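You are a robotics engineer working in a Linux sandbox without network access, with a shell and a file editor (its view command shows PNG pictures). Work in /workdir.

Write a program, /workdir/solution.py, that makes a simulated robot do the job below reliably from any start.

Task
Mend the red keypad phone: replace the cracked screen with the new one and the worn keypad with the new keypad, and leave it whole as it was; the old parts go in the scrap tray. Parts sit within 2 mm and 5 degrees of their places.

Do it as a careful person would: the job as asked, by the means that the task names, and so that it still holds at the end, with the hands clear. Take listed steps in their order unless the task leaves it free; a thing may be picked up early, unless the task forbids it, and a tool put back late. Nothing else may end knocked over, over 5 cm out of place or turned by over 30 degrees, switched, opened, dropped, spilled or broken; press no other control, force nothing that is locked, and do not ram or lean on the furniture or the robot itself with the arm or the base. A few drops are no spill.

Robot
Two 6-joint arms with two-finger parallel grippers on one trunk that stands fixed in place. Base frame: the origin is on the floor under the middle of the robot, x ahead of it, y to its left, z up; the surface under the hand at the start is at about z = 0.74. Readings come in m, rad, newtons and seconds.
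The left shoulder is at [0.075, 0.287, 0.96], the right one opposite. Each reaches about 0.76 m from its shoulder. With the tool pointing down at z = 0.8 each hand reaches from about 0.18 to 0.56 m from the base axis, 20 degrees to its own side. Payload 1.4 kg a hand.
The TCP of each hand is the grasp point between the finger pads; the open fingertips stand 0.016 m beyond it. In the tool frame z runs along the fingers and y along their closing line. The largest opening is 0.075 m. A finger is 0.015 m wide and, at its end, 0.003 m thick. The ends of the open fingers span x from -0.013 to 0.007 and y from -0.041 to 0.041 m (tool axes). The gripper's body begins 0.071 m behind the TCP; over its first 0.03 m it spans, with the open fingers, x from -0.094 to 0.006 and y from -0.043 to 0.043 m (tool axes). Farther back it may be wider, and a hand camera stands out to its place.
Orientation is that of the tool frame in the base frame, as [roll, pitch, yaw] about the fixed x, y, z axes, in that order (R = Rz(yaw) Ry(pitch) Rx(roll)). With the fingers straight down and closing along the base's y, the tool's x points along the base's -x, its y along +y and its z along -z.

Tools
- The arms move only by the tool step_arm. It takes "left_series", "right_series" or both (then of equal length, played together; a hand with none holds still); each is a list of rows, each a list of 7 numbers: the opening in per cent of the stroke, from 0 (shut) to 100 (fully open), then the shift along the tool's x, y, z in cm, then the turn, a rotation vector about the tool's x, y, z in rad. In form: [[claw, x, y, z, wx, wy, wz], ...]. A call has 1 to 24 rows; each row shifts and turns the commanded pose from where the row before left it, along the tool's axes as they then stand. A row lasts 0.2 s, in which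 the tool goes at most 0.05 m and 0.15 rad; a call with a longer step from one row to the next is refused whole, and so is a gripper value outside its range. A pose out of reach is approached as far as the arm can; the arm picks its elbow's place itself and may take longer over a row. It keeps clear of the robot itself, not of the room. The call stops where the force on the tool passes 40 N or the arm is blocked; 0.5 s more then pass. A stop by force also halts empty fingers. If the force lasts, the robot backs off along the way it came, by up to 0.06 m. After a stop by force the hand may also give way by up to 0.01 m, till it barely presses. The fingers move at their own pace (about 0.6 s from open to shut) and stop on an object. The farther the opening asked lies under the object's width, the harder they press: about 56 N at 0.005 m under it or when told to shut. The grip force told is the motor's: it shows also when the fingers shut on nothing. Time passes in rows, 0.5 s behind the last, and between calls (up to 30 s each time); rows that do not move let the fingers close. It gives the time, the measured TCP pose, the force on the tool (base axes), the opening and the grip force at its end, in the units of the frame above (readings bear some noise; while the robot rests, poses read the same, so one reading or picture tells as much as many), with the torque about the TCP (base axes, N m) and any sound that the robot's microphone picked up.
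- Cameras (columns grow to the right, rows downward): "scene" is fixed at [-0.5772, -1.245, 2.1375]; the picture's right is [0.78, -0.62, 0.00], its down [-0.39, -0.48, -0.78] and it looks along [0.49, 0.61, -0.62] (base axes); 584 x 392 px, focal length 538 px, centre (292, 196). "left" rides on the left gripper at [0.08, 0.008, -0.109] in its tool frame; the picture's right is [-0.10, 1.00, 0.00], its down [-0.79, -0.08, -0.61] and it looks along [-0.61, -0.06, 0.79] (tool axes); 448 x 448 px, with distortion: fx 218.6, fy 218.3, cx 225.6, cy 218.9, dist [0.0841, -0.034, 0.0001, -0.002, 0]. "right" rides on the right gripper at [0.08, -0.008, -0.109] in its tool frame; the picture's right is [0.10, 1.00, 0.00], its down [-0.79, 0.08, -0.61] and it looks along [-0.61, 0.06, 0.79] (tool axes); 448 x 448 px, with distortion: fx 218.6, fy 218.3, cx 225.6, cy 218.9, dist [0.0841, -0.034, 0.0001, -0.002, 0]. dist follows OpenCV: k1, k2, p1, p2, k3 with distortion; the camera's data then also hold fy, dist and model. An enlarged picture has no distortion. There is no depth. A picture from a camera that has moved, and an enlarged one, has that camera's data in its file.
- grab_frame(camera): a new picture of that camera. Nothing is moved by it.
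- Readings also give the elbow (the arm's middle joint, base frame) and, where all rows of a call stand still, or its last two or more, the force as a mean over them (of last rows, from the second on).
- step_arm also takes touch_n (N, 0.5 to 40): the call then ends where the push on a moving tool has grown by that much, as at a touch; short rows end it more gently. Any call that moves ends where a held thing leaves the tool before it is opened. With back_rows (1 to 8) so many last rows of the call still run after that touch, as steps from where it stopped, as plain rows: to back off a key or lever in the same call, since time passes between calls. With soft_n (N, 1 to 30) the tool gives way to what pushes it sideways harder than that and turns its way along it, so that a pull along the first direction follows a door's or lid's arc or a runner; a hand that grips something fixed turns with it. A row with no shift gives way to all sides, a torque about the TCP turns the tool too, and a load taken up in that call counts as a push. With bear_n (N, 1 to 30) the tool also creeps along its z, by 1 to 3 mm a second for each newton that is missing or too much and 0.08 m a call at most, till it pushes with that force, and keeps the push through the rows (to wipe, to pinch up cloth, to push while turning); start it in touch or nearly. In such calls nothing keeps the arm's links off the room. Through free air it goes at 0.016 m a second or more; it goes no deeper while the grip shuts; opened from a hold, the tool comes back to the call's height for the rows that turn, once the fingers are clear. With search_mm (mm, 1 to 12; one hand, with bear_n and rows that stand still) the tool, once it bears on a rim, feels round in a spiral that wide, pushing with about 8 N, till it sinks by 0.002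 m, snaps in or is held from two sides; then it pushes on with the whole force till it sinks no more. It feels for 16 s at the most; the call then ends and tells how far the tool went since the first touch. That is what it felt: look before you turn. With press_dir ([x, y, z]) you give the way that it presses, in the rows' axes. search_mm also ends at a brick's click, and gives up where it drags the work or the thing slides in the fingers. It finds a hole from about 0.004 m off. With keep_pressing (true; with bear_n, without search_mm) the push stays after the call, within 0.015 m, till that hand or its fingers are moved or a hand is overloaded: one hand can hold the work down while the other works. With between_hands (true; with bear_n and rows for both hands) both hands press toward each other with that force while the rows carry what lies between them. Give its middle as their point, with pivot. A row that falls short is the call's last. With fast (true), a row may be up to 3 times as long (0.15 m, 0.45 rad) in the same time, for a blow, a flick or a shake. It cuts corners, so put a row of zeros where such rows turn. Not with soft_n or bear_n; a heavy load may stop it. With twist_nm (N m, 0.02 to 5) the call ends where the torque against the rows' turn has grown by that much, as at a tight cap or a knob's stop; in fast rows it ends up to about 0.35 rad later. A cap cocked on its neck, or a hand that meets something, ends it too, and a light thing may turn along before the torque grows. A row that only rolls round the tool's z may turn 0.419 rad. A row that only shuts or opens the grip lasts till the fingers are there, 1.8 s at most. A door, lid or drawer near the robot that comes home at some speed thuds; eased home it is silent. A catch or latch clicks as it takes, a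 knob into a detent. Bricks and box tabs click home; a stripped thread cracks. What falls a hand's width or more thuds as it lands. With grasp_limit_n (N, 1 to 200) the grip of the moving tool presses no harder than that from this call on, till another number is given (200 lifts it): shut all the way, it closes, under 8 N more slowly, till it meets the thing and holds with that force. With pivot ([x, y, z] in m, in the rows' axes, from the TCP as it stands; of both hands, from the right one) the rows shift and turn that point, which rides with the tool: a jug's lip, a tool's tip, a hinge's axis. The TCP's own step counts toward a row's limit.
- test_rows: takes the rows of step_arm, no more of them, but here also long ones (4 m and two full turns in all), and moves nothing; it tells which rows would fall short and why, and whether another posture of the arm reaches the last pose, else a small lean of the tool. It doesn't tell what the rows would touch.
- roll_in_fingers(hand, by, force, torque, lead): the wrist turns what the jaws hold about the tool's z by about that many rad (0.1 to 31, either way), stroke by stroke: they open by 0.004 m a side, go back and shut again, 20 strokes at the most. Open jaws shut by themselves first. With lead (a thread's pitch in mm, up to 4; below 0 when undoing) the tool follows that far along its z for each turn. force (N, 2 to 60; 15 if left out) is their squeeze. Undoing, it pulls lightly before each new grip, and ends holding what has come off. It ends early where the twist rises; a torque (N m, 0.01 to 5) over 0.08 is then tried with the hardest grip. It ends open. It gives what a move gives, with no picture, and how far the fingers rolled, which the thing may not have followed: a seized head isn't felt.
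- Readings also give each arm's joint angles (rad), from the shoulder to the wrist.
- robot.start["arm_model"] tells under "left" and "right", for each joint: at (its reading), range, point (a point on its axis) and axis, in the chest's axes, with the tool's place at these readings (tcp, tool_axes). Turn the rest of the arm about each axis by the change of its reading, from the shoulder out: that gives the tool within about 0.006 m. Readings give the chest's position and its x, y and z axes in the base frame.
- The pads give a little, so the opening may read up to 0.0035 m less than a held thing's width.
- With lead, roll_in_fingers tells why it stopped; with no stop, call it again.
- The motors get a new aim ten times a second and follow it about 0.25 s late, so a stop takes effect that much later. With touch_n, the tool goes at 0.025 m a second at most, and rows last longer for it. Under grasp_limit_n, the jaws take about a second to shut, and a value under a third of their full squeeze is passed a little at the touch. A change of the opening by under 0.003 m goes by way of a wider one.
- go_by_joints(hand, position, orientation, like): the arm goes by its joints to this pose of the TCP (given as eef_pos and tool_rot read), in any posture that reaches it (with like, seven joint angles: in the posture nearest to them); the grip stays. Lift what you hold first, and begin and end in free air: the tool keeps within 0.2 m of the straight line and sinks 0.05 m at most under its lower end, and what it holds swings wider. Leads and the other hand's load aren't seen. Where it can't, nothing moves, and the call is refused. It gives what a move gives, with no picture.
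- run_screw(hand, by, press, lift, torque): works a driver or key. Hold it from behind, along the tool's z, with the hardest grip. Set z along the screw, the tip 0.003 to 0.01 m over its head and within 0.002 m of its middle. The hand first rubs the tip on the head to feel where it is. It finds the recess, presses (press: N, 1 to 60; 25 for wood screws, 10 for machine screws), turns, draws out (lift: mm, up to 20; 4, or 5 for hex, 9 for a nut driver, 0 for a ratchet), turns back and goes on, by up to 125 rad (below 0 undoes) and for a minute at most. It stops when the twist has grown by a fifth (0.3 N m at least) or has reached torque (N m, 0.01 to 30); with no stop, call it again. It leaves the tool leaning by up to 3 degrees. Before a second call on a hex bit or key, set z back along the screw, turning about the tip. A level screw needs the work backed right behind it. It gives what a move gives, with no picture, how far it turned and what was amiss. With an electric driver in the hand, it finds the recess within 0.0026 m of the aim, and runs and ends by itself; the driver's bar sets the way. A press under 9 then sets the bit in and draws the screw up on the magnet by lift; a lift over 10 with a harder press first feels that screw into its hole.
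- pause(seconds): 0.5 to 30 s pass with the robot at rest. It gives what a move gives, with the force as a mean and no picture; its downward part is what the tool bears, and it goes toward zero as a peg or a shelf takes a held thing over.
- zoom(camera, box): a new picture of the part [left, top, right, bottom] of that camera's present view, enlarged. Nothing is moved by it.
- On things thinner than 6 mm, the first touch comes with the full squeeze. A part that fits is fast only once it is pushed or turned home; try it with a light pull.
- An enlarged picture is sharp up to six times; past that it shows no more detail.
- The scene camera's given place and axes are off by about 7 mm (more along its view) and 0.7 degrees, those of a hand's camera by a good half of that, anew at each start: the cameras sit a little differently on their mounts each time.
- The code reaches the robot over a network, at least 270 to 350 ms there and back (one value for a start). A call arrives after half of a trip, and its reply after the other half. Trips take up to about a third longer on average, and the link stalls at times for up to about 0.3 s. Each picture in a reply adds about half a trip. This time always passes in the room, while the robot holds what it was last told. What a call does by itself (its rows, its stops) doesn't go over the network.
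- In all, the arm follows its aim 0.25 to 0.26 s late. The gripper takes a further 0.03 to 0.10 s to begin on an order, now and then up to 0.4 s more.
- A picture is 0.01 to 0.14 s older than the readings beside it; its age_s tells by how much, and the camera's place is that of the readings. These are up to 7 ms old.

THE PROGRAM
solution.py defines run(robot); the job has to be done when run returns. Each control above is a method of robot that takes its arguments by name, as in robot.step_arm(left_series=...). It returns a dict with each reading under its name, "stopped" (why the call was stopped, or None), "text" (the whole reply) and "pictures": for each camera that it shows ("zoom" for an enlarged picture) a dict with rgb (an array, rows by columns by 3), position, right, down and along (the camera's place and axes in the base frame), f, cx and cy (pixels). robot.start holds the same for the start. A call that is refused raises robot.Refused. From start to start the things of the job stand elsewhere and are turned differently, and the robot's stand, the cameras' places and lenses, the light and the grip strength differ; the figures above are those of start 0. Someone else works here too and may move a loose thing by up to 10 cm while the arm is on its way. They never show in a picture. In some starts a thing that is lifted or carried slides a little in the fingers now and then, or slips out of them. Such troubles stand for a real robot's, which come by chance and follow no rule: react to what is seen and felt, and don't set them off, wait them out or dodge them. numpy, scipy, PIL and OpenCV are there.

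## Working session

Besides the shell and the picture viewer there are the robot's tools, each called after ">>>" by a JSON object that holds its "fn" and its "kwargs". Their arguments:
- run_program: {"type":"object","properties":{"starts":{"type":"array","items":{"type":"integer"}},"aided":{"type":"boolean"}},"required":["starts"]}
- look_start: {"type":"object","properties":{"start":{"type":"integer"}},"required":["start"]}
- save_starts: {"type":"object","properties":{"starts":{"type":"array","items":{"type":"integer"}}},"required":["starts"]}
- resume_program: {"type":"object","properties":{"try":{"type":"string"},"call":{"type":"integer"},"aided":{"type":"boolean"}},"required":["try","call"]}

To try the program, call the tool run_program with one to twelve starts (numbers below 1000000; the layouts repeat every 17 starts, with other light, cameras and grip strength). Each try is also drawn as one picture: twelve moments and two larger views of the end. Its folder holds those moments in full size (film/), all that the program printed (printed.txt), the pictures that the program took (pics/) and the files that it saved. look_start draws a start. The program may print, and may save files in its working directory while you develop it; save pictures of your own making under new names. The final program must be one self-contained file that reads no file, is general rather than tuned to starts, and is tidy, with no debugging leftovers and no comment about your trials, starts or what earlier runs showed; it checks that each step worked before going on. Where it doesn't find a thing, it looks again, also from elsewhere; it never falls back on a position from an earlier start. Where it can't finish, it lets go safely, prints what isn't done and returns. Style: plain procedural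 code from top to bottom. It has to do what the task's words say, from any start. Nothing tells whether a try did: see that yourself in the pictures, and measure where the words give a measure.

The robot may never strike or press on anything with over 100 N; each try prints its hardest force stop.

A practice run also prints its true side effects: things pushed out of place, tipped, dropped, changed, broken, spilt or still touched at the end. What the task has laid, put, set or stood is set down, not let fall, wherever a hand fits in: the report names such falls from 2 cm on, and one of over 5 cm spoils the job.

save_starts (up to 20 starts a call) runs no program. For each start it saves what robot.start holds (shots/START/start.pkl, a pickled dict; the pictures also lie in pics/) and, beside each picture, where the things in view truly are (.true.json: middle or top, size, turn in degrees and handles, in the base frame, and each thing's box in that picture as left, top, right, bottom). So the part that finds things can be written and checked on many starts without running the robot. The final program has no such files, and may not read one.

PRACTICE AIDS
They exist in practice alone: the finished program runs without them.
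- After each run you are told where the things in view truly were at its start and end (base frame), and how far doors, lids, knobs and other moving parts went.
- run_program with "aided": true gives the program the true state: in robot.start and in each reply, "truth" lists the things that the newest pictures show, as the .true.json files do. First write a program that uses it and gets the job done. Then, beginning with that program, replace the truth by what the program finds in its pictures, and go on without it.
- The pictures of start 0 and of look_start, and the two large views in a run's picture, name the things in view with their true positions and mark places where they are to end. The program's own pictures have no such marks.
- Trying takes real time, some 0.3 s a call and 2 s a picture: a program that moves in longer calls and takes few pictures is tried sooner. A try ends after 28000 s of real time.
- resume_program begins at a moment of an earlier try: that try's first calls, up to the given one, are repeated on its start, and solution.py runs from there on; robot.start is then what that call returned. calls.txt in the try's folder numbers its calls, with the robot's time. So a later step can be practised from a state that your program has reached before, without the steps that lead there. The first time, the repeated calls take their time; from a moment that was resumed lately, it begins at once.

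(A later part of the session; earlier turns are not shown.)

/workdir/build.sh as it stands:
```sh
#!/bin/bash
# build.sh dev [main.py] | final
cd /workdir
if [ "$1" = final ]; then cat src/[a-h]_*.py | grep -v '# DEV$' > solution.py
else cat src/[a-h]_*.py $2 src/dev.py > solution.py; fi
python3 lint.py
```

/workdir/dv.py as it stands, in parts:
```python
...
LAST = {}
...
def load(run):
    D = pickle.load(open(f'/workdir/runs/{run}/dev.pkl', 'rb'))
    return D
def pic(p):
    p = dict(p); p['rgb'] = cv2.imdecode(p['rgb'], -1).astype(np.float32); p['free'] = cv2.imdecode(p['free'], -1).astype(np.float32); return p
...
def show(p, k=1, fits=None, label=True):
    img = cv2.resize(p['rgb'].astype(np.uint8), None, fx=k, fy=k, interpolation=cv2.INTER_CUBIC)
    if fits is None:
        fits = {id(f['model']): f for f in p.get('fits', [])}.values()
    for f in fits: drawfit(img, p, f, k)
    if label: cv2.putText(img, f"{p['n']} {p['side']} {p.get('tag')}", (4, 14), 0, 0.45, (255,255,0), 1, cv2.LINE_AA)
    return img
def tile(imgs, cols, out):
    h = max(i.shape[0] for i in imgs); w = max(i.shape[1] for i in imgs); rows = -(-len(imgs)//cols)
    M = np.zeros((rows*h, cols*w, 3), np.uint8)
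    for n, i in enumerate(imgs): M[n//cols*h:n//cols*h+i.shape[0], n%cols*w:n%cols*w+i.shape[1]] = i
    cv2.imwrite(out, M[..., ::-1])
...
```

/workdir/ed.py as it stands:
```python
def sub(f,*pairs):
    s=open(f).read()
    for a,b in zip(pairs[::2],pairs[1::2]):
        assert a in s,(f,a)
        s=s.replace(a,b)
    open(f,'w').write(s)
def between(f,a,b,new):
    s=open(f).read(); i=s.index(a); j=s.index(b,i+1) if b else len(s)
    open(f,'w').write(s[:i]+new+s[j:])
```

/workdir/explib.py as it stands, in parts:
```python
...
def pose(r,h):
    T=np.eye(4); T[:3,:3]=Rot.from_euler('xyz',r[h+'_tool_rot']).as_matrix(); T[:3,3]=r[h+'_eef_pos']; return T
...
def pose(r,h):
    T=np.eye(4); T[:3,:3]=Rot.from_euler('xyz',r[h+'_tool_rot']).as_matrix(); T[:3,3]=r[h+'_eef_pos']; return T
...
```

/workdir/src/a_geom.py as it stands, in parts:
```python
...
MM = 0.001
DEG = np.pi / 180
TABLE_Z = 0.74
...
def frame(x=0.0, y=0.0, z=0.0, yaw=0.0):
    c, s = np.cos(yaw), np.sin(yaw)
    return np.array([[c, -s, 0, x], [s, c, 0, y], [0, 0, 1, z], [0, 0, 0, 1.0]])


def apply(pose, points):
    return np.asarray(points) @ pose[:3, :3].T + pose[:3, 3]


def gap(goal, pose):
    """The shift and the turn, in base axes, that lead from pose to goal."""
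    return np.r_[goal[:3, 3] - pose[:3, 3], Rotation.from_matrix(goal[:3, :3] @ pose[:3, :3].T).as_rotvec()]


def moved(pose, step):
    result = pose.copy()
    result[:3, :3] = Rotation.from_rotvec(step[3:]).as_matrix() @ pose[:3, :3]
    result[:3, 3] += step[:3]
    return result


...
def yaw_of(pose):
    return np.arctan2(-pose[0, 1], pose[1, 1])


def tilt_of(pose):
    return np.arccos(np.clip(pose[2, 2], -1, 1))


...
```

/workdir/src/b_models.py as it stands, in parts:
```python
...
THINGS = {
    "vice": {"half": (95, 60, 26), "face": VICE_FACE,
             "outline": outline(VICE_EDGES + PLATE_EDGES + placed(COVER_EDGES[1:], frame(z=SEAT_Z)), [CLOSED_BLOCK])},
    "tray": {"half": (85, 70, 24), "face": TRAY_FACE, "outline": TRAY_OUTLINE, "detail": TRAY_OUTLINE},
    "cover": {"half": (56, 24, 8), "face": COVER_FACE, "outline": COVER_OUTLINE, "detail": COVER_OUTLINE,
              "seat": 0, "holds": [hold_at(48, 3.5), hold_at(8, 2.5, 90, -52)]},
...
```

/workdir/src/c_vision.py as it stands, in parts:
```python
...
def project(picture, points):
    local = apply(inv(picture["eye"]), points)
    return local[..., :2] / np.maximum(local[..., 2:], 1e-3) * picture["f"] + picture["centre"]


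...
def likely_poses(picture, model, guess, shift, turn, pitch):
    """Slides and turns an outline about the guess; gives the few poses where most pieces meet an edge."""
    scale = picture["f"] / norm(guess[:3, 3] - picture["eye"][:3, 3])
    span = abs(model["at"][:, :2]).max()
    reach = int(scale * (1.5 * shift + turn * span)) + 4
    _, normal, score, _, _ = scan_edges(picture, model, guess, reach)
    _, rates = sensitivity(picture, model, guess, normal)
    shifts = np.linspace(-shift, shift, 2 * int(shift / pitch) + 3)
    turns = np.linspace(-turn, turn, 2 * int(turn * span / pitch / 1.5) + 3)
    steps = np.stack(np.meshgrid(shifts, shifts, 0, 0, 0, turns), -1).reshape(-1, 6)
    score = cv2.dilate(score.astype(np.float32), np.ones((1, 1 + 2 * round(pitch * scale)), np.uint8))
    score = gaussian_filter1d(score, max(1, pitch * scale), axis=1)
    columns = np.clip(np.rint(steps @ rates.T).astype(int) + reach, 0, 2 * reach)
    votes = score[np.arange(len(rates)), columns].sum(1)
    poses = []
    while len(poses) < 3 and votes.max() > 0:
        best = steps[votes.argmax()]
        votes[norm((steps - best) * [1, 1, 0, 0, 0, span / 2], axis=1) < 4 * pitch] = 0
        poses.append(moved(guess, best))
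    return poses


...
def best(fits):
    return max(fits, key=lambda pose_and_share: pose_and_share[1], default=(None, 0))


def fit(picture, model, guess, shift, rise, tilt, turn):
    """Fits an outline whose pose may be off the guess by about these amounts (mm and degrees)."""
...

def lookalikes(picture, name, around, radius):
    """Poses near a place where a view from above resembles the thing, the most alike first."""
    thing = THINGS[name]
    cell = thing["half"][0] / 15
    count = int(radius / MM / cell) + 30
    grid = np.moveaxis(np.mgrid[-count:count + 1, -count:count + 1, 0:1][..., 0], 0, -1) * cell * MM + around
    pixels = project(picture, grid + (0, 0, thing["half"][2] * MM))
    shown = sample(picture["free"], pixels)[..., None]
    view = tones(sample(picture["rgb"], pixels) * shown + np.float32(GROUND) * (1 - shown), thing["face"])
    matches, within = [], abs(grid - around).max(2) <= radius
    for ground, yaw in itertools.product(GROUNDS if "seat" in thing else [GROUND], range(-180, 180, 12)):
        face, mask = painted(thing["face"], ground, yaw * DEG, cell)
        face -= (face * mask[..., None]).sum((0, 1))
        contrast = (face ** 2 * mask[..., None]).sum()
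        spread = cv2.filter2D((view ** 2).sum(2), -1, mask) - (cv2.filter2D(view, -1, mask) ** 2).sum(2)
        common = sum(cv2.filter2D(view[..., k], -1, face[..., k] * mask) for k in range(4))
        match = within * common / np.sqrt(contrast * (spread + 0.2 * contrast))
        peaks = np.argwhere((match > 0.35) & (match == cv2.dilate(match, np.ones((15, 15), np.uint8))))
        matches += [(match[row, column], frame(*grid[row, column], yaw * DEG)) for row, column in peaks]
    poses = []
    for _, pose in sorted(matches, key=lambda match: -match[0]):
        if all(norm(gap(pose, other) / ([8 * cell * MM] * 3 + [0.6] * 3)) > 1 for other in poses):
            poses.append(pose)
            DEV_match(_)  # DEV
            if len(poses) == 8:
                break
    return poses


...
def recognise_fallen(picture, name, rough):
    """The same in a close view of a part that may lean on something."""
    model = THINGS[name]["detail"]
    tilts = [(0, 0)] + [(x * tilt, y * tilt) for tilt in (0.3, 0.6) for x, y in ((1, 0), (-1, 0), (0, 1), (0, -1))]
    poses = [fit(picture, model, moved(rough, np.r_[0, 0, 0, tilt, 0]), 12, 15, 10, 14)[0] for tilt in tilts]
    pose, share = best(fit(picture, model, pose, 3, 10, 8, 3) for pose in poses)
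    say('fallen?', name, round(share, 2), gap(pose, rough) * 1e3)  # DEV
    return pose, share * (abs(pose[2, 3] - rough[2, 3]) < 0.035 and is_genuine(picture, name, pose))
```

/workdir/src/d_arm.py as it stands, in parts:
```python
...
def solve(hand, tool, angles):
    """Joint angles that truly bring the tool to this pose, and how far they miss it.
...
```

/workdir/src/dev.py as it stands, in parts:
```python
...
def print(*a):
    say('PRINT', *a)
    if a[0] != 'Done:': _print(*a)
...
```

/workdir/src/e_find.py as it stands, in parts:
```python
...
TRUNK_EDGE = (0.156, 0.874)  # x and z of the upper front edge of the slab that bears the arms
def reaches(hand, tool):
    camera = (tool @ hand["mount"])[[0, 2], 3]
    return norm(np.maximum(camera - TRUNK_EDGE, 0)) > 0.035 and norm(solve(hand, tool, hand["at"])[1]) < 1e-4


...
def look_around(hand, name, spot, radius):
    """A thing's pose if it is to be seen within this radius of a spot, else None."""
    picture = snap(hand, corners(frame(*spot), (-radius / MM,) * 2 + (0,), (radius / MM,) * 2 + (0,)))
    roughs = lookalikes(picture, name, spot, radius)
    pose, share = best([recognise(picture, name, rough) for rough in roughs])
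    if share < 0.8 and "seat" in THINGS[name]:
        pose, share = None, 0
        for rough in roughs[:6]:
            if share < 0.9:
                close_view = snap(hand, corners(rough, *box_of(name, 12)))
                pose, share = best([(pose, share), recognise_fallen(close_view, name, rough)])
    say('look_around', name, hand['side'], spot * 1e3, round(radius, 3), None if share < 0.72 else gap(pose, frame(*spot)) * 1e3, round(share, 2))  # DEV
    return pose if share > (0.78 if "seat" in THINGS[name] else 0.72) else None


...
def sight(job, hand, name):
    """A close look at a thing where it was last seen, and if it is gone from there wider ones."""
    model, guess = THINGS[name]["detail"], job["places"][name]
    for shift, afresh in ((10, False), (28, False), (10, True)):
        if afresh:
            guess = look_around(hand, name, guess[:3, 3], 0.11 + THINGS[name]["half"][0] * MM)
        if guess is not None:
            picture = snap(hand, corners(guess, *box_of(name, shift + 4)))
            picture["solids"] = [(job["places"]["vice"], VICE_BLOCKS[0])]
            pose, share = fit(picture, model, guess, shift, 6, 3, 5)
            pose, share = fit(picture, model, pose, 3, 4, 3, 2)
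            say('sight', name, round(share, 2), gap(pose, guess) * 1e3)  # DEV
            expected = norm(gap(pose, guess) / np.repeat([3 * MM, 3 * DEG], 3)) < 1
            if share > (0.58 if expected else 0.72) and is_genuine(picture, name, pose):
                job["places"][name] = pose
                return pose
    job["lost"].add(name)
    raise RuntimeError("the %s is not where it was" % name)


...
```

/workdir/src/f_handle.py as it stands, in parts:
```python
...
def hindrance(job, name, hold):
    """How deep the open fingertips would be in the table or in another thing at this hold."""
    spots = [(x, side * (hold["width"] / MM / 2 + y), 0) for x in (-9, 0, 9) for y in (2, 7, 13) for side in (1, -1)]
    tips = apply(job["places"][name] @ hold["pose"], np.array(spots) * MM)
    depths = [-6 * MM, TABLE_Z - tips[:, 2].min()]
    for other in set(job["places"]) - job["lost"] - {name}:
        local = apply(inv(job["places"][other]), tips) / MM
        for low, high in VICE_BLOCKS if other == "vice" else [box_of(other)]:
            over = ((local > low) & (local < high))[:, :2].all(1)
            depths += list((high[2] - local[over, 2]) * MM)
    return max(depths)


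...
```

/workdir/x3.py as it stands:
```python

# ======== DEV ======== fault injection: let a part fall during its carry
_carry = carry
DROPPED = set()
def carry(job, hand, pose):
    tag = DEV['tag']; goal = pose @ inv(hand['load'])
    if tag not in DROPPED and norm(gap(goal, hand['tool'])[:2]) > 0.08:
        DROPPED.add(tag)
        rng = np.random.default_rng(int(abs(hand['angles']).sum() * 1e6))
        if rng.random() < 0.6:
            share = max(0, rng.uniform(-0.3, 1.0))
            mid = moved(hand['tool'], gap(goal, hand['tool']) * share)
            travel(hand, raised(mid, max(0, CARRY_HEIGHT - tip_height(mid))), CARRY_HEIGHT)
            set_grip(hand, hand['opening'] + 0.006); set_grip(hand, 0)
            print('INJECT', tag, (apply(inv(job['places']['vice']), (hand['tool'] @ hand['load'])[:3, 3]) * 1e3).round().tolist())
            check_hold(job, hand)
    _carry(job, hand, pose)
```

```bash
cd /workdir && cat > e1.py <<'EOF'
from ed import *
sub('src/c_vision.py',
'''    steps = np.stack(np.meshgrid(shifts, shifts, 0, 0, 0, turns), -1).reshape(-1, 6)
''','''    steps = np.stack(np.meshgrid(shifts, shifts, 0, 0, 0, turns), -1)
    steps = (steps.reshape(-1, 3) @ guess[:3, :3].T).reshape(-1, 6)
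''',
'''[1, 1, 0, 0, 0, span / 2], axis=1)''','''np.repeat([1, span / 2], 3), axis=1)''',
'''"""Slides and turns an outline about the guess; gives''','''"""Slides and turns an outline in the guess's plane; gives''',
'''def lookalikes(picture, name, around, radius):
    """Poses near a place where a view from above resembles the thing, the most alike first."""
''','''def lookalikes(picture, name, plane, radius):
    """Poses on a plane, near its origin, where the picture resembles the thing; the most alike first."""
''',
''' * cell * MM + around
    pixels = project(picture, grid + (0, 0, thing["half"][2] * MM))
''',''' * cell * MM
    pixels = project(picture, apply(plane, grid + (0, 0, thing["half"][2] * MM)))
''',
'abs(grid - around).max(2)','abs(grid).max(2)',
'(match[row, column], frame(*grid','(match[row, column], plane @ frame(*grid',
'''    tilts = [(0, 0)] + [(x * tilt, y * tilt) for tilt in (0.3, 0.6) for x, y in ((1, 0), (-1, 0), (0, 1), (0, -1))]
    poses = [fit(picture, model, moved(rough, np.r_[0, 0, 0, tilt, 0]), 12, 15, 10, 14)[0] for tilt in tilts]
''','''    eye, starts = picture["eye"][:3, 3], [rough]
    for tilt, axis in itertools.product((0.35, 0.72), ((1, 0), (-1, 0), (0, 1), (0, -1))):
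        middle = eye + (rough[:3, 3] - eye) * (TABLE_Z + 0.01 + 0.02 * tilt - eye[2]) / (rough[2, 3] - eye[2])
        starts += lookalikes(picture, name, moved(frame(*middle), tilt * np.r_[0, 0, 0, axis, 0]), 0.025)[:1]
    poses = [fit(picture, model, start, 8, 15, 10, 12)[0] for start in starts]
''')
sub('src/e_find.py','lookalikes(picture, name, spot, radius)','lookalikes(picture, name, frame(*spot), radius)')
EOF
python3 e1.py; cat > t57.py <<'EOF'
from dv import *
import time
S=pickle.load(open('/tmp/fallen.pkl','rb'))
for p in S:
    if p['true']['tilt']>90 or p['kind']!='fallen': continue
    q=pic(p); t=time.time(); pose,share=recognise_fallen(q,p['name'],p['guess'])
    print(p['run'],p['n'],p['name'],p['true']['tilt'],round(p['old'],2),'->',round(share,2),round(tilt_of(pose)/DEG),((pose[:3,3]-p['true']['centre'])*1e3).round(),round(time.time()-t,1))
EOF
python3 t57.py
```

```text
022_start60 99 worn keypad 5 0.95 -> 0.95 5 [ 10. -11.  -3.] 7.7
022_start62 68 cracked screen 0 1.0 -> 1.0 2 [-0. -8. -4.] 7.1
022_start62 247 cover 0 0.72 -> 0.72 5 [-6.  3. -6.] 4.9
022_start62 277 cover 0 0.72 -> 0.72 5 [-5.  4. -6.] 5.3
022_start62 307 cover 0 0.72 -> 0.72 5 [-6.  3. -6.] 4.9
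022_start62 337 cover 0 0.72 -> 0.72 5 [-5.  5. -6.] 5.1
025_start52 100 worn keypad 0 0.95 -> 0.95 1 [-0.  3. -5.] 6.8
025_start53 94 worn keypad 0 0.98 -> 0.98 1 [ 3.  6. -5.] 6.6
025_start53 301 new keypad 39 0.41 -> 1.0 39 [ 0.  4. -4.] 6.2
025_start53 333 new keypad 39 1.0 -> 1.0 39 [ 0.  6. -5.] 6.3
025_start55 104 worn keypad 0 0.96 -> 0.96 1 [-4.  5. -3.] 7.5
025_start56 53 worn keypad 0 0.88 -> 0.88 0 [-0.  6. -5.] 6.2
025_start56 169 new keypad 42 0.48 -> 1.0 42 [-3. 10. -3.] 6.3
025_start56 193 new keypad 42 0.69 -> 1.0 42 [-6.  7. -5.] 7.3
025_start56 201 new keypad 42 1.0 -> 1.0 42 [-2.  5. -3.] 6.2
025_start56 211 new keypad 42 0.4 -> 0.51 30 [ 3.  7. -2.] 6.0
025_start56 222 new keypad 42 0.42 -> 1.0 42 [-3.  9. -3.] 5.7
025_start56 264 new keypad 42 1.0 -> 1.0 42 [-3.  9. -4.] 5.9
025_start56 273 new keypad 42 0.41 -> 0.0 42 [-7.  0. -9.] 5.9
025_start56 287 new keypad 42 0.39 -> 1.0 42 [-4.  9. -3.] 5.9
025_start56 308 new keypad 42 0.46 -> 1.0 41 [-5.  7. -5.] 6.2
025_start56 317 new keypad 42 1.0 -> 1.0 42 [-2.  5. -3.] 5.8
025_start56 326 new keypad 42 0.38 -> 0.49 28 [ 3.  7. -2.] 6.0
025_start56 339 new keypad 42 0.59 -> 1.0 42 [-4.  9. -3.] 6.1
025_start56 380 new keypad 42 1.0 -> 0.49 18 [-5. 11. -1.] 6.6
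025_start58 87 worn keypad 49 0.88 -> 0.67 48 [ 4.  3. -5.] 6.7
025_start62 35 cover 34 1.0 -> 1.0 34 [ 0. -0. -5.] 5.9
025_start62 73 worn keypad 1 0.99 -> 0.99 1 [ 2.  5. -4.] 6.9
025_start62 175 new keypad 35 0.44 -> 1.0 36 [ 1.  9. -5.] 6.8
025_start62 200 new keypad 35 1.0 -> 1.0 34 [  1.  -1. -12.] 6.8
025_start62 206 new keypad 35 0.44 -> 1.0 36 [ 2. 11.  1.] 7.0
025_start62 217 new keypad 35 0.51 -> 1.0 36 [ 2. 10. -4.] 6.5
025_start62 242 new keypad 35 1.0 -> 1.0 34 [  1.  -1. -12.] 7.0
```

```bash
cd /workdir && cat > t58.py <<'EOF'
from dv import *
S=pickle.load(open('/tmp/fallen.pkl','rb')); ims=[]
for p in S:
    if (p['run'][-2:],p['n']) not in(('56',380),('58',87),('56',211),('56',273)): continue
    q=pic(p); rough=p['guess']; name=p['name']; eye=q['eye'][:3,3]
    tilt=.72; axis=(1,0) if 'new' in name else (-1,0)
    middle = eye + (rough[:3, 3] - eye) * (TABLE_Z + 0.01 + 0.02 * tilt - eye[2]) / (rough[2, 3] - eye[2])
    del MATCH[:]
    L=lookalikes(q,name,moved(frame(*middle), tilt * np.r_[0, 0, 0, axis, 0]), 0.025)
    print(p['n'],MATCH,[(((l[:3,3]-p['true']['centre'])*1e3).round(),round(yaw_of(l)/DEG)) for l in L[:4]])
    for l in L[:2]:
        pose,s=fit(q,THINGS[name]['detail'],l,8,15,10,12); pose,s2=fit(q,THINGS[name]['detail'],pose,3,10,8,3); print(s,s2); ims.append(show(q,1,[LAST]))
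tile(ims,4,'o.png')
EOF
python3 t58.py
```

```text
211 [0.396, 0.378, 0.37] [(array([-4., -8.,  4.]), 149), (array([ -4., -17.,  -5.]), -164), (array([-1., -8.,  4.]), 104)]
0.29133235732792595 0.2791542068031969
0.5527148067690946 0.5332842276385326
273 [0.393, 0.391, 0.375, 0.37] [(array([ -4., -17.,  -5.]), -164), (array([-2., -7.,  4.]), 149), (array([  1., -11.,   1.]), 16), (array([-2., -7.,  4.]), 104)]
0.5520979584425896 0.5284002246962018
0.2690719490707002 0.2386329144234434
380 [0.626, 0.416, 0.404, 0.398, 0.396, 0.389, 0.37, 0.368] [(array([-3., 11., -1.]), -16), (array([-8.,  5., -6.]), 31), (array([-24.,  13.,   1.]), -180), (array([-14.,   9.,  -3.]), -95)]
0.48372224319384527 0.48503250981210033
0.3133958751257 0.3174898628253513
87 [0.718, 0.713, 0.56, 0.555, 0.555, 0.522, 0.519, 0.508] [(array([-2.,  6.,  2.]), -180), (array([-4.,  6.,  2.]), 16), (array([-2.,  7.,  1.]), -31), (array([1., 6., 2.]), -85)]
0.6168854960063564 0.6674604017199463
0.8866497118805721 0.8842349061613461
```

View /workdir/o.png

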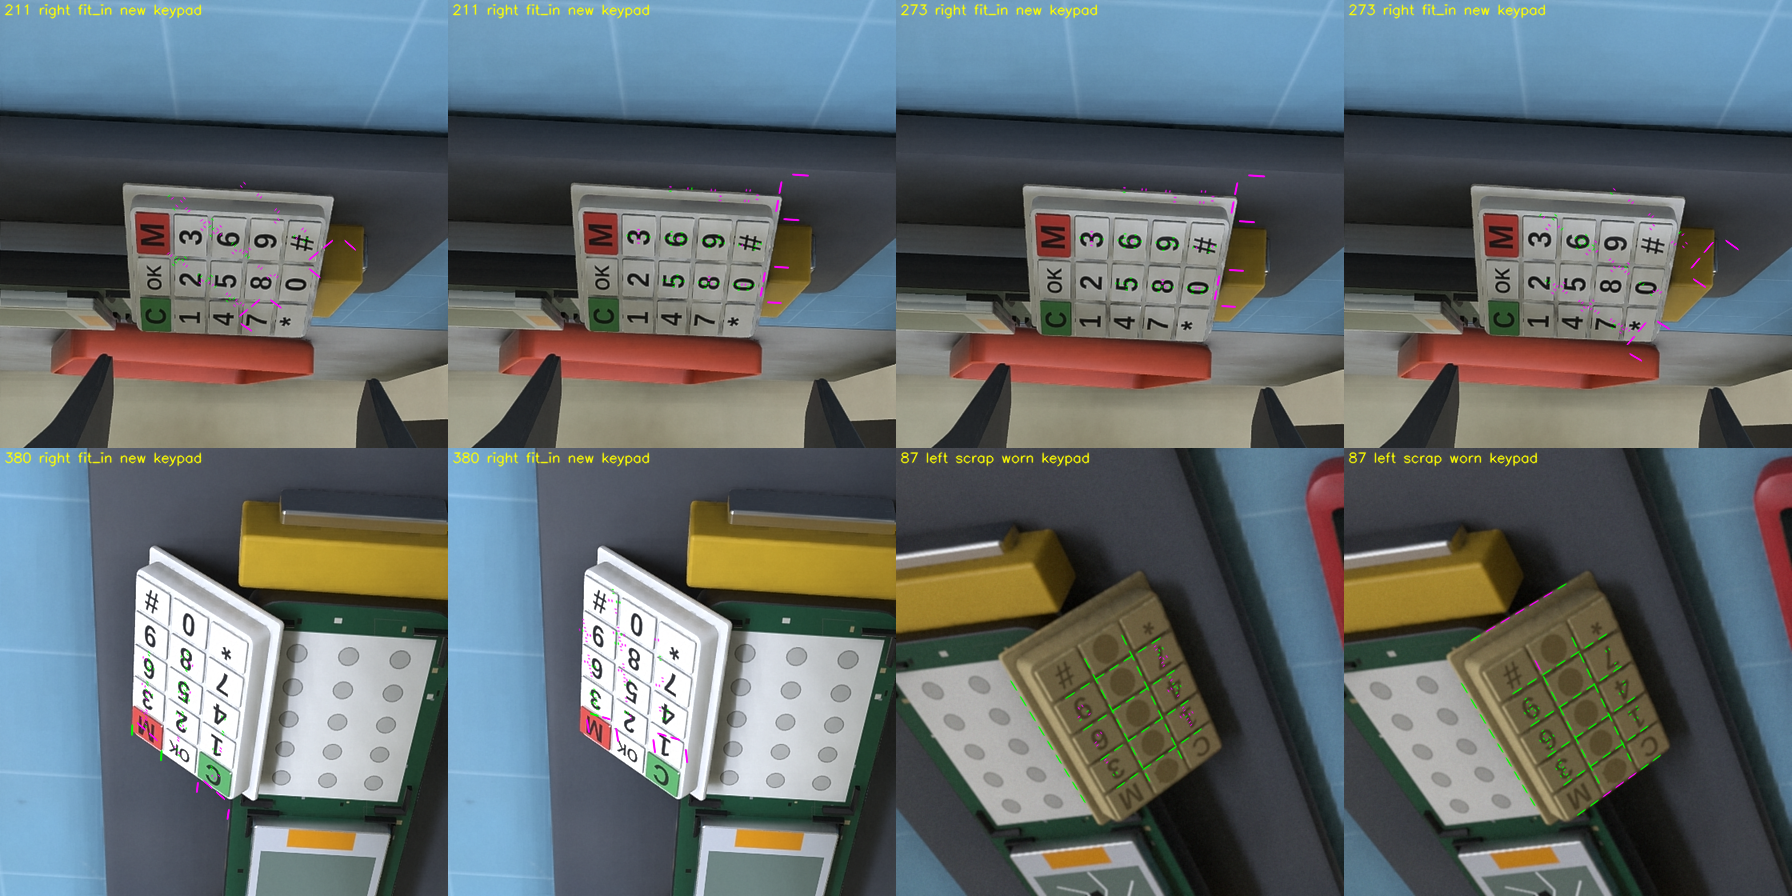

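```bash
cd /workdir && cat > e1.py <<'EOF'
from ed import *
sub('src/c_vision.py','0.025)[:1]','0.025)[:2]','start, 8, 15, 10, 12)','start, 8, 15, 10, 18)')
EOF
python3 e1.py; python3 t57.py | awk '{ if ($0 !~ /-> (1.0|0.9)/) print }'; cat > t59.py <<'EOF'
from dv import *
S=pickle.load(open('/tmp/fallen.pkl','rb'))
for p in S:
    if p['true']['tilt']>90 or p['kind']!='sight' or p['name']=='cover': continue
    q=pic(p); model=THINGS[p['name']]['detail']; out=[]
    for rises,tilt,turn in (((0,),3,5),((0,-8,8),3,5),((0,-8,8),5,8),((0,-6,6,-12,12),5,8)):
        pose,share=best(fit(q,model,p['guess']@frame(z=r*MM),p['prior'][0],6,tilt,turn) for r in rises)
        pose,share=fit(q,model,pose,3,4,3,2); out.append(round(float(share),2))
    print(p['run'],p['n'],p['name'],p['true']['tilt'],p['prior'][0],round(p['old'],2),'->',out,(gap(pose,p['guess'])*1e3).round())
EOF
python3 t59.py
```

```text
022_start62 247 cover 0 0.72 -> 0.72 5 [-6.  3. -6.] 5.4
022_start62 277 cover 0 0.72 -> 0.72 5 [-5.  4. -6.] 5.3
022_start62 307 cover 0 0.72 -> 0.72 5 [-6.  3. -6.] 5.4
022_start62 337 cover 0 0.72 -> 0.72 5 [-5.  5. -6.] 6.0
025_start56 53 worn keypad 0 0.88 -> 0.88 0 [-0.  6. -5.] 8.5
025_start56 211 new keypad 42 0.4 -> 0.0 42 [-7.  0. -9.] 8.1
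025_start56 273 new keypad 42 0.41 -> 0.0 42 [-7.  0. -9.] 6.8
025_start56 326 new keypad 42 0.38 -> 0.49 28 [ 3.  7. -2.] 6.7
025_start58 87 worn keypad 49 0.88 -> 0.88 49 [ 5.  3. -5.] 8.2
022_start52 574 cracked screen 15 10 0.67 -> [0.67, 0.67, 0.67, 0.68] [  1.   4.   7. -17. -83. -97.]
022_start52 575 cracked screen 15 28 0.71 -> [0.71, 0.71, 0.71, 0.71] [  0.  -5.   5.  10. -12. -17.]
022_start60 161 new screen 0 10 0.33 -> [1.0, 1.0, 1.0, 1.0] [ -5. -12.   6. -30.  38.  -3.]
025_start53 328 new keypad 39 10 0.38 -> [0.38, 0.4, 0.37, 0.37] [   4.    4.   -7.   12.  -18. -131.]
025_start53 329 new keypad 39 28 0.38 -> [0.37, 0.38, 0.4, 0.41] [   4.    4.   -7.   13.  -39. -127.]
025_start56 204 new keypad 42 10 0.2 -> [0.21, 0.3, 0.43, 0.99] [  5.   3.   2.   4. -54. -21.]
025_start56 205 new keypad 42 28 0.35 -> [0.35, 0.98, 0.97, 0.98] [  5.   3.   2.  -0. -53. -20.]
025_start56 246 new keypad 42 10 0.39 -> [0.36, 0.34, 0.34, 0.39] [  10.    3.  -10.  154.  -47. -102.]
025_start56 247 new keypad 42 28 0.3 -> [0.37, 0.35, 0.44, 0.43] [  11.    3.  -12.  160.  -61. -100.]
025_start56 267 new keypad 42 10 0.48 -> [0.45, 0.99, 0.99, 0.99] [  6.  -1.   2.   1. -60. -19.]
025_start56 268 new keypad 42 28 0.52 -> [0.5, 0.98, 0.98, 0.98] [  6.  -0.   2.  -3. -59. -18.]
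025_start56 320 new keypad 42 10 0.22 -> [0.99, 0.99, 0.45, 0.99] [  4.   3.   2.   3. -55. -20.]
025_start56 321 new keypad 42 28 0.36 -> [0.36, 0.98, 0.98, 0.98] [  4.   3.   2.   1. -52. -17.]
025_start56 362 new keypad 42 10 0.29 -> [0.29, 0.37, 0.37, 0.38] [  11.    2.  -11.  140.  -52. -102.]
025_start56 363 new keypad 42 28 0.41 -> [0.31, 0.42, 0.42, 0.41] [   9.    3.   -8.  136.  -30. -109.]
025_start62 203 new keypad 35 10 0.23 -> [0.35, 0.39, 0.35, 0.39] [ 6.  1.  7. 46. 33. -2.]
025_start62 204 new keypad 35 28 0.41 -> [0.32, 0.32, 0.51, 0.82] [  1.  12.  12.  47.  12. -28.]
025_start62 245 new keypad 35 10 0.34 -> [0.18, 0.39, 0.22, 0.4] [ 6.  1.  8. 41. 39. -2.]
```

```bash
cd /workdir && cat > e1.py <<'EOF'
from ed import *
sub('src/e_find.py','''    for shift, afresh in ((10, False), (28, False), (10, True)):
''','''    for shift, rises, afresh in ((10, [0], False), (28, range(-12, 13, 6), False), (10, [0], True)):
''','''            pose, share = fit(picture, model, guess, shift, 6, 3, 5)
''','''            pose, share = best(fit(picture, model, guess @ frame(z=rise * MM), shift, 6, 3, 5) for rise in rises)
''','if share < 0.8 and "seat"','if share < 0.9 and "seat"')
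sub('t59.py','(((0,),3,5),((0,-8,8),3,5),((0,-8,8),5,8),((0,-6,6,-12,12),5,8))','(((0,-6,6,-12,12),3,5),)')
EOF
python3 e1.py; python3 t59.py | grep " 28 "; ./pr 025_start62 242 330 | grep -v "fallen?" | cut -c1-150
```

```text
022_start52 575 cracked screen 15 28 0.71 -> [0.71] [  0.  -4.   5.  13. -11. -17.]
025_start53 329 new keypad 39 28 0.38 -> [0.41] [  8.   4. -12.  72.  18. -98.]
025_start56 205 new keypad 42 28 0.35 -> [0.98] [  5.   3.   2.  -0. -53. -19.]
025_start56 247 new keypad 42 28 0.3 -> [0.43] [  12.    3.  -12.  159.  -58. -100.]
025_start56 268 new keypad 42 28 0.52 -> [0.98] [  6.  -0.   2.  -3. -59. -18.]
025_start56 321 new keypad 42 28 0.36 -> [0.98] [  4.   3.   2.   1. -52. -17.]
025_start56 363 new keypad 42 28 0.41 -> [0.36] [ 11.   2. -13.  19.  -4. -84.]
025_start62 204 new keypad 35 28 0.41 -> [0.82] [  1.  12.  12.  47.  12. -28.]
[242 523s] look_around new keypad right [429.1 -31. 753.3] 0.154 [ -0.2 100.1 -0.1 591.4 4.7 24. ] 1.0
[242 523s] hindrance [np.float64(1.7), np.float64(-0.5)] False
[242 523s] choose new keypad left False 20 0
[245 538s] sight new keypad 0.34 [ 5.3 4.3 -0.1 26. 85.5 2.5]
[246 538s] sight new keypad 0.75 [ 1.3 11.5 12. 45.7 10.7 -27.8]
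[246 538s] miss [ 2.7 9.5 -15. 40.3 3.7 -30.8]
[248 542s] sight new keypad 1.0 [ 0.8 1.1 0.6 -1.8 4. 4. ]
[248 542s] miss [ 0.9 1.3 -13.3 0.9 8.4 1.2]
[250 546s] sight new keypad 0.99 [ 0.2 -0.4 -0.6 -0.4 1.9 1.2]
[250 546s] miss [ 0.7 1.6 -2. 0.8 4.3 6.1]
[252 548s] sight new keypad 0.99 [-0.1 0.3 0.2 0.7 -1.1 1.7]
[252 548s] miss [ 0.7 0.6 -0.3 15.3 -5.1 -9.7]
[253 552s] REPLY step_arm ['heard: pop'] None
[253 552s] PRINT Trying again: the new keypad is not in the fingers
[259 562s] look_around new keypad left [433.3 75.5 752. ] 0.154 [ 3.3 -1.7 -8.8 19.7 -108.7 4. ] 0.96
[259 562s] hindrance [np.float64(23.6), np.float64(8.1)] False
[259 562s] choose new keypad right True 10 1
[263 579s] sight new keypad 1.0 [ -8.2 -4.9 4.3 -52.4 93.6 -11.3]
[263 579s] miss [ -8.5 -4.6 -25.8 -52.1 94.3 -10.4]
[265 583s] sight new keypad 1.0 [ 1.6 -2.5 0.1 -2.8 0.7 -2.9]
[265 583s] miss [ 0.4 -3.6 -16.6 -7.7 6.2 -1.5]
[267 586s] sight new keypad 1.0 [-0.1 0.5 -0.2 -0.9 -1.1 2.2]
[267 586s] miss [ 1.7 -1.1 0.4 -2.5 1.7 -3.9]
[270 591s] held new keypad 0.95 [-1.1 0.1 0. -3. 3.9 1.6]
[270 591s] picked new keypad 0.044
[272 597s] held new keypad 0.99 [ 0. 0. -0. 3. -2.7 -0.2]
[273 600s] set down new keypad [ 1.3 1.4 0.2 5.2 -1.1 -0.4]
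[276 605s] sight new keypad 1.0 [ 1.1 -1.4 -0.6 -36.6 -14.7 -0.5]
[276 605s] hindrance [np.float64(-1.3), np.float64(-1.5)] False
[276 605s] choose new keypad left False 10 0
[280 617s] sight new keypad 0.99 [-0.1 5.6 -0.2 39.3 1.8 -5.6]
[280 617s] miss [ -0.9 5.6 -31.4 37.7 7. -8.7]
[282 620s] sight new keypad 1.0 [-0.2 -0. -0.1 0.1 1.7 -2.2]
[282 620s] miss [ -0.9 -0.7 -13.8 1.3 2.5 2.3]
[284 623s] sight new keypad 0.99 [-0. -0.3 -0. 0.1 -0.3 0.4]
[284 623s] miss [-1.4 0. -0.8 2. 3.3 -1. ]
[286 626s] sight new keypad 1.0 [-0.5 -0.6 0.3 -2.4 3.9 -1.1]
[286 626s] miss [-1.1 0.1 -0.6 3.7 3.3 -0. ]
[289 631s] held new keypad 0.99 [ 0.2 -0.2 0.3 -2.2 -1.3 -0.2]
[289 631s] picked new keypad 0.0349
[291 636s] held new keypad 1.0 [ 0.1 0. -0.1 0.5 -1.5 0.7]
[292 636s] phone 0.64 [ 0.2 2.7 -0.4 -21.4 1.9 -25.7]
[294 640s] held new keypad 1.0 [-0. -0. -0. -0.3 -0.6 0.1]
[295 640s] phone 0.59 [ 0.1 0.1 -0.2 8.4 -2.4 9.5]
[295 640s] miss [ 1.2 -1.5 -0. 3.7 -10. 9.8]
[297 644s] held new keypad 1.0 [-0. -0. 0. -0.1 0.1 0.1]
[298 644s] phone 0.52 [ 0.3 -0.2 0.1 -0.1 -1.1 3.4]
[298 644s] miss [ 0.1 -0.6 0.3 8.1 -5.7 -0.2]
[300 647s] held new keypad 1.0 [ 0. 0. -0. 0.1 0. 0.3]
[301 647s] phone 0.5 [ 0.1 -0.1 0. -0.5 -0.2 -0.9]
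[301 647s] miss [ 0.3 -0.7 0.5 7.6 -6.2 -4.5]
[303 651s] held new keypad 1.0 [-0. -0. -0. -0.1 0.2 -0. ]
[304 651s] phone 0.5 [-0.1 -0.2 -0. -0.4 0.2 -1. ]
[304 651s] PRINT Trying again: the phone cannot be made out
[309 659s] held new keypad 1.0 [ 0. -0. -0. -0.1 -0.3 0.2]
[310 659s] phone 0.56 [-0.7 -0.8 0.1 3.6 -1. -5.2]
[312 663s] held new keypad 1.0 [-0. 0. 0. 0.1 0.1 0.1]
[313 663s] phone 0.51 [-0.2 -0.4 -0.2 -0.7 0.4 -2.5]
[313 663s] miss [ 0.2 -0.8 -1.5 -2.7 -6.4 -1.9]
[315 667s] held new keypad 1.0 [ 0. -0. 0. -0.5 0.3 0.1]
[316 667s] phone 0.52 [ -0. -1.2 -0.5 -12.2 -0.8 -10.5]
[316 667s] miss [ 0.9 0. 0.1 -8.1 -10.9 -10.5]
[318 670s] held new keypad 1.0 [-0. 0. 0. 0.5 -0.1 0.1]
[319 670s] phone 0.61 [-0.3 -0.1 0.7 -0.5 2.4 0.7]
[319 670s] miss [-0.9 0.2 1. -6.8 -1.1 0.6]
[321 674s] held new keypad 1.0 [ 0. -0. -0. -0. 0. 0.1]
[322 674s] phone 0.61 [ 0. 0.5 -0.3 1.2 -0.1 -0.6]
[322 674s] miss [-0.1 0. 1.2 -7.8 -4.2 0.6]
[323 678s] send left 8 heel [426.9 113.3 774.9] lag [ 3.4 14.1 4.5 10.9 -7.6 -5.7] F [0.3, -0.8, 2.3] op 0.0349 29.5
[324 678s] held new keypad 1.0 [-0. -0. 0. -0.1 -0. 0.3]
[325 678s] phone 0.64 [-0.3 0.7 0. 9.1 0.5 11.6]
[325 678s] >>> seated? [ 0. 0. 0.7 1.6 6.5 -12.3] 
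[326 681s] send left 2 heel [425.7 114. 773.8] lag [ 4.2 13.5 0.3 11.2 -5.9 -4.4] F [1.7, -0.2, 1.7] op 0.0518 0.1
[327 684s] send left 8 heel [424.8 114.1 790.8] lag [ 3.5 -15.9 -15. 9.8 -5.9 -4.8] F [-0.7, 0.5, -1.7] op 0.0518 0.0
[328 684s] phone 0.74 [ 0.6 -0.3 0.3 -2.9 -0.7 -1.8]
[329 684s] sight new keypad 1.0 [-0.1 0.1 0. 2.6 -4.6 1.7]
[329 684s] >>> seated? [ -0.2 0.1 0.8 4.1 2. -10.6] 
[329 684s] PRINT Done: fit the new keypad
[329 684s] hindrance [np.float64(2.4), np.float64(0.2)] False
[329 684s] choose cover left False 10 0
```

```bash
cd /workdir && cat t30.py; python3 t30.py 025_start56 392 428 | cut -c1-200; sed -n 394,398p runs/025_start56/calls.txt | cut -c1-250
```

```text
import pickle,sys,numpy as np
np.set_printoptions(precision=3,suppress=True,linewidth=200)
D=pickle.load(open(f'runs/{sys.argv[1]}/dev.pkl','rb'))
a,b=int(sys.argv[2]),int(sys.argv[3])
for s in D['sends']:
    if a<=s['n']<=b: print(s['n'],s['side'][0],s['angles'],np.round((s['aim']-s['angles'])*1e3),s['F'],s['op'],(s['tool'][:3,3]*1e3).round(1))
392 r [ 0.749  0.496  1.902  0.646  1.431 -0.854] [  5.  10. -13.   8.  11.  10.] [-3.1, -3.6, -0.6] 0.0439 [321.9 -67.9 806.2]
394 r [ 1.044  0.384  2.165  0.454  1.476 -0.566] [  3.   2.  14. -16.   7.   6.] [1.0, -0.6, 1.0] 0.0439 [217.2 -42.4 789.2]
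396 r [ 1.044  0.414  2.187  0.401  1.474 -0.565] [  3.  61.  31. -94. -11. -11.] [1.5, 0.8, 2.7] 0.0439 [216.  -43.4 776.7]
398 r [ 1.042  0.312  2.121  0.582  1.473 -0.567] [  5.  12.  21. -63. -11.  -9.] [1.3, 0.6, -2.8] 0.0439 [216.1 -44.5 818.5]
400 r [ 1.045  0.358  2.17   0.468  1.473 -0.565] [  2.  22.  13. -32.  -0.   4.] [0.9, -0.5, 1.9] 0.0439 [216.  -43.  795.7]
402 r [ 1.045  0.358  2.171  0.466  1.473 -0.565] [  -4.  121.   47. -162.    0.  -11.] [0.5, 0.1, 2.3] 0.0439 [216.1 -42.9 795.6]
404 r [ 1.042  0.269  2.091  0.648  1.473 -0.566] [  -2.   54.   58. -140.   -0.   -9.] [1.1, 0.7, -1.5] 0.0439 [216.6 -43.6 837. ]
406 r [ 1.045  0.351  2.166  0.482  1.473 -0.565] [  1.  28.  18. -47.   0.  -1.] [0.1, -0.4, 1.8] 0.0439 [215.4 -43.4 798.3]
408 r [ 1.046  0.351  2.167  0.478  1.473 -0.565] [  -5.  128.   53. -174.   10.  -10.] [-0.8, -0.3, 2.9] 0.0439 [215.7 -43.  798.1]
410 r [ 1.044  0.263  2.085  0.656  1.473 -0.568] [  -3.   61.   63. -146.   10.   -8.] [1.2, 0.7, -1.4] 0.0439 [216.7 -42.6 839.8]
412 r [ 1.046  0.349  2.168  0.477  1.473 -0.565] [  2.  30.  16. -42.   0.  -2.] [0.0, -0.7, 1.8] 0.0439 [215.7 -42.9 798.4]
414 r [ 1.045  0.349  2.171  0.473  1.472 -0.565] [  -5.  130.   48. -170.    1.  -10.] [0.8, 0.1, 2.7] 0.0439 [215.6 -43.2 798. ]
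416 r [ 1.044  0.258  2.089  0.66   1.473 -0.567] [  -4.   63.   64. -154.   -0.   -8.] [0.4, 0.3, -1.8] 0.0439 [215.8 -43.9 840.6]
418 r [ 1.045  0.374  2.178  0.443  1.473 -0.565] [-1.  5.  6. -9.  0. -3.] [0.5, 1.0, 0.5] 0.0439 [216.  -43.1 789.5]
420 r [ 1.045  0.415  2.201  0.379  1.473 -0.566] [ -5.  58.  14. -68.  -0. -10.] [0.1, -0.4, 2.2] 0.0439 [215.2 -44.2 773.7]
422 r [ 1.043  0.307  2.147  0.553  1.473 -0.568] [ -2.  11.   6. -43.   0.  -8.] [0.2, 1.0, -2.6] 0.0439 [214.8 -46.6 814.5]
424 r [ 1.047  0.363  2.183  0.445  1.477 -0.565] [ -0.  16.   1.  -9.   7. -10.] [-0.9, -0.8, 1.2] 0.0439 [215.7 -43.3 791.8]
426 r [ 1.044  0.456  2.208  0.33   1.474 -0.569] [ -3.  21.   5. -20.  -9.  -8.] [-0.2, -0.1, 0.6] 0.0439 [216.6 -43.2 761.1]
427 r [ 1.044  0.456  2.208  0.33   1.475 -0.569] [ -3.  21.   5. -20. -10.  -8.] [0.2, 0.4, 1.6] 0.0611 [216.6 -43.3 761.1]
428 r [ 1.044  0.363  2.173  0.461  1.475 -0.571] [ -3.  -7.  -7.  -3. -11.  -6.] [0.1, 0.7, -1.6] 0.0611 [216.7 -43.4 793.7]
394 853.2 s step_arm
395 853.5 s zoom
396 855.3 s step_arm
397 856.3 s go_by_joints
398 858.9 s step_arm
```

```bash
cd /workdir && cat > e1.py <<'EOF'
from ed import *
sub('src/e_find.py','''    camera = (tool @ hand["mount"])[[0, 2], 3]
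    return norm(np.maximum(camera - TRUNK_EDGE, 0)) > 0.035 and norm(solve(hand, tool, hand["at"])[1]) < 1e-4
''','''    bulges = apply(tool, [hand["mount"][:3, 3], (0, 0.065, -0.09), (0, -0.065, -0.09)])
    clearance = norm(np.maximum(bulges[:, [0, 2]] - TRUNK_EDGE, 0), axis=1).min()
    return clearance > 0.035 and norm(solve(hand, tool, hand["at"])[1]) < 1e-4
''')
sub('src/f_handle.py','''    """How deep the open fingertips would be in the table or in another thing at this hold."""
''','''    """How deep the open fingertips would be in the table or in another thing at this hold.
    Closing up a slope counts too, since the fingers may then catch what the part leans on."""
    middle = job["places"][name] @ hold["pose"]
''','''apply(job["places"][name] @ hold["pose"], np.array(spots) * MM)''','''apply(middle, np.array(spots) * MM)''',
'''    return max(depths)
''','''    return max(depths) + 0.02 * abs(middle[2, 1])
''')
EOF
python3 e1.py; cat > t60.py <<'EOF'
from dv import *
# clearance of the bulges in all sends so far where the arm got where it was told
rows=[]
for run in sorted(glob.glob('runs/02[45]_*')):
    D=load(run[5:])
    for s in D['sends']:
        b=apply(s['tool'],[(0.08,0,-.109),(0,.065,-.09),(0,-.065,-.09),(-.05,.065,-.09),(-.05,-.065,-.09)])
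        c=norm(np.maximum(b[:,[0,2]]-TRUNK_EDGE,0),axis=1)
        if c.min()<.045: print(run[5:],s['n'],(c*1e3).round(),round(abs(s['aim']-s['angles']).max()*1e3))
EOF
python3 t60.py | head -60
```

```text
024_start133 131 [ 43.  81. 141. 126. 185.] 14
024_start133 133 [ 39.  80. 140. 125. 185.] 10
024_start133 135 [ 39.  80. 140. 125. 185.] 10
024_start133 137 [ 39.  80. 140. 125. 185.] 10
024_start133 138 [ 41.  78. 138. 123. 183.] 18
025_start56 394 [ 66.   4. 126.  12. 125.] 16
025_start56 396 [ 64.   0. 125.   0. 123.] 94
025_start56 398 [ 76.  34. 130.  41. 130.] 63
025_start56 400 [ 66.  10. 126.  18. 124.] 32
025_start56 402 [ 66.  10. 126.  18. 124.] 162
025_start56 406 [ 66.  13. 125.  21. 124.] 47
025_start56 408 [ 66.  13. 126.  21. 125.] 174
025_start56 412 [ 66.  13. 126.  21. 125.] 42
025_start56 414 [ 66.  12. 125.  21. 124.] 170
025_start56 418 [ 64.   4. 125.  12. 124.] 9
025_start56 420 [ 63.   0. 124.   0. 122.] 68
025_start56 422 [ 73.  30. 128.  37. 128.] 43
025_start56 424 [ 64.   6. 125.  14. 123.] 16
025_start56 426 [ 64.   0. 126.   0. 123.] 21
025_start56 427 [ 64.   0. 125.   0. 123.] 21
025_start56 428 [ 66.   8. 126.  16. 124.] 11
```

```bash
cd /workdir && ./build.sh dev x3.py
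```

```text
(no output)
```

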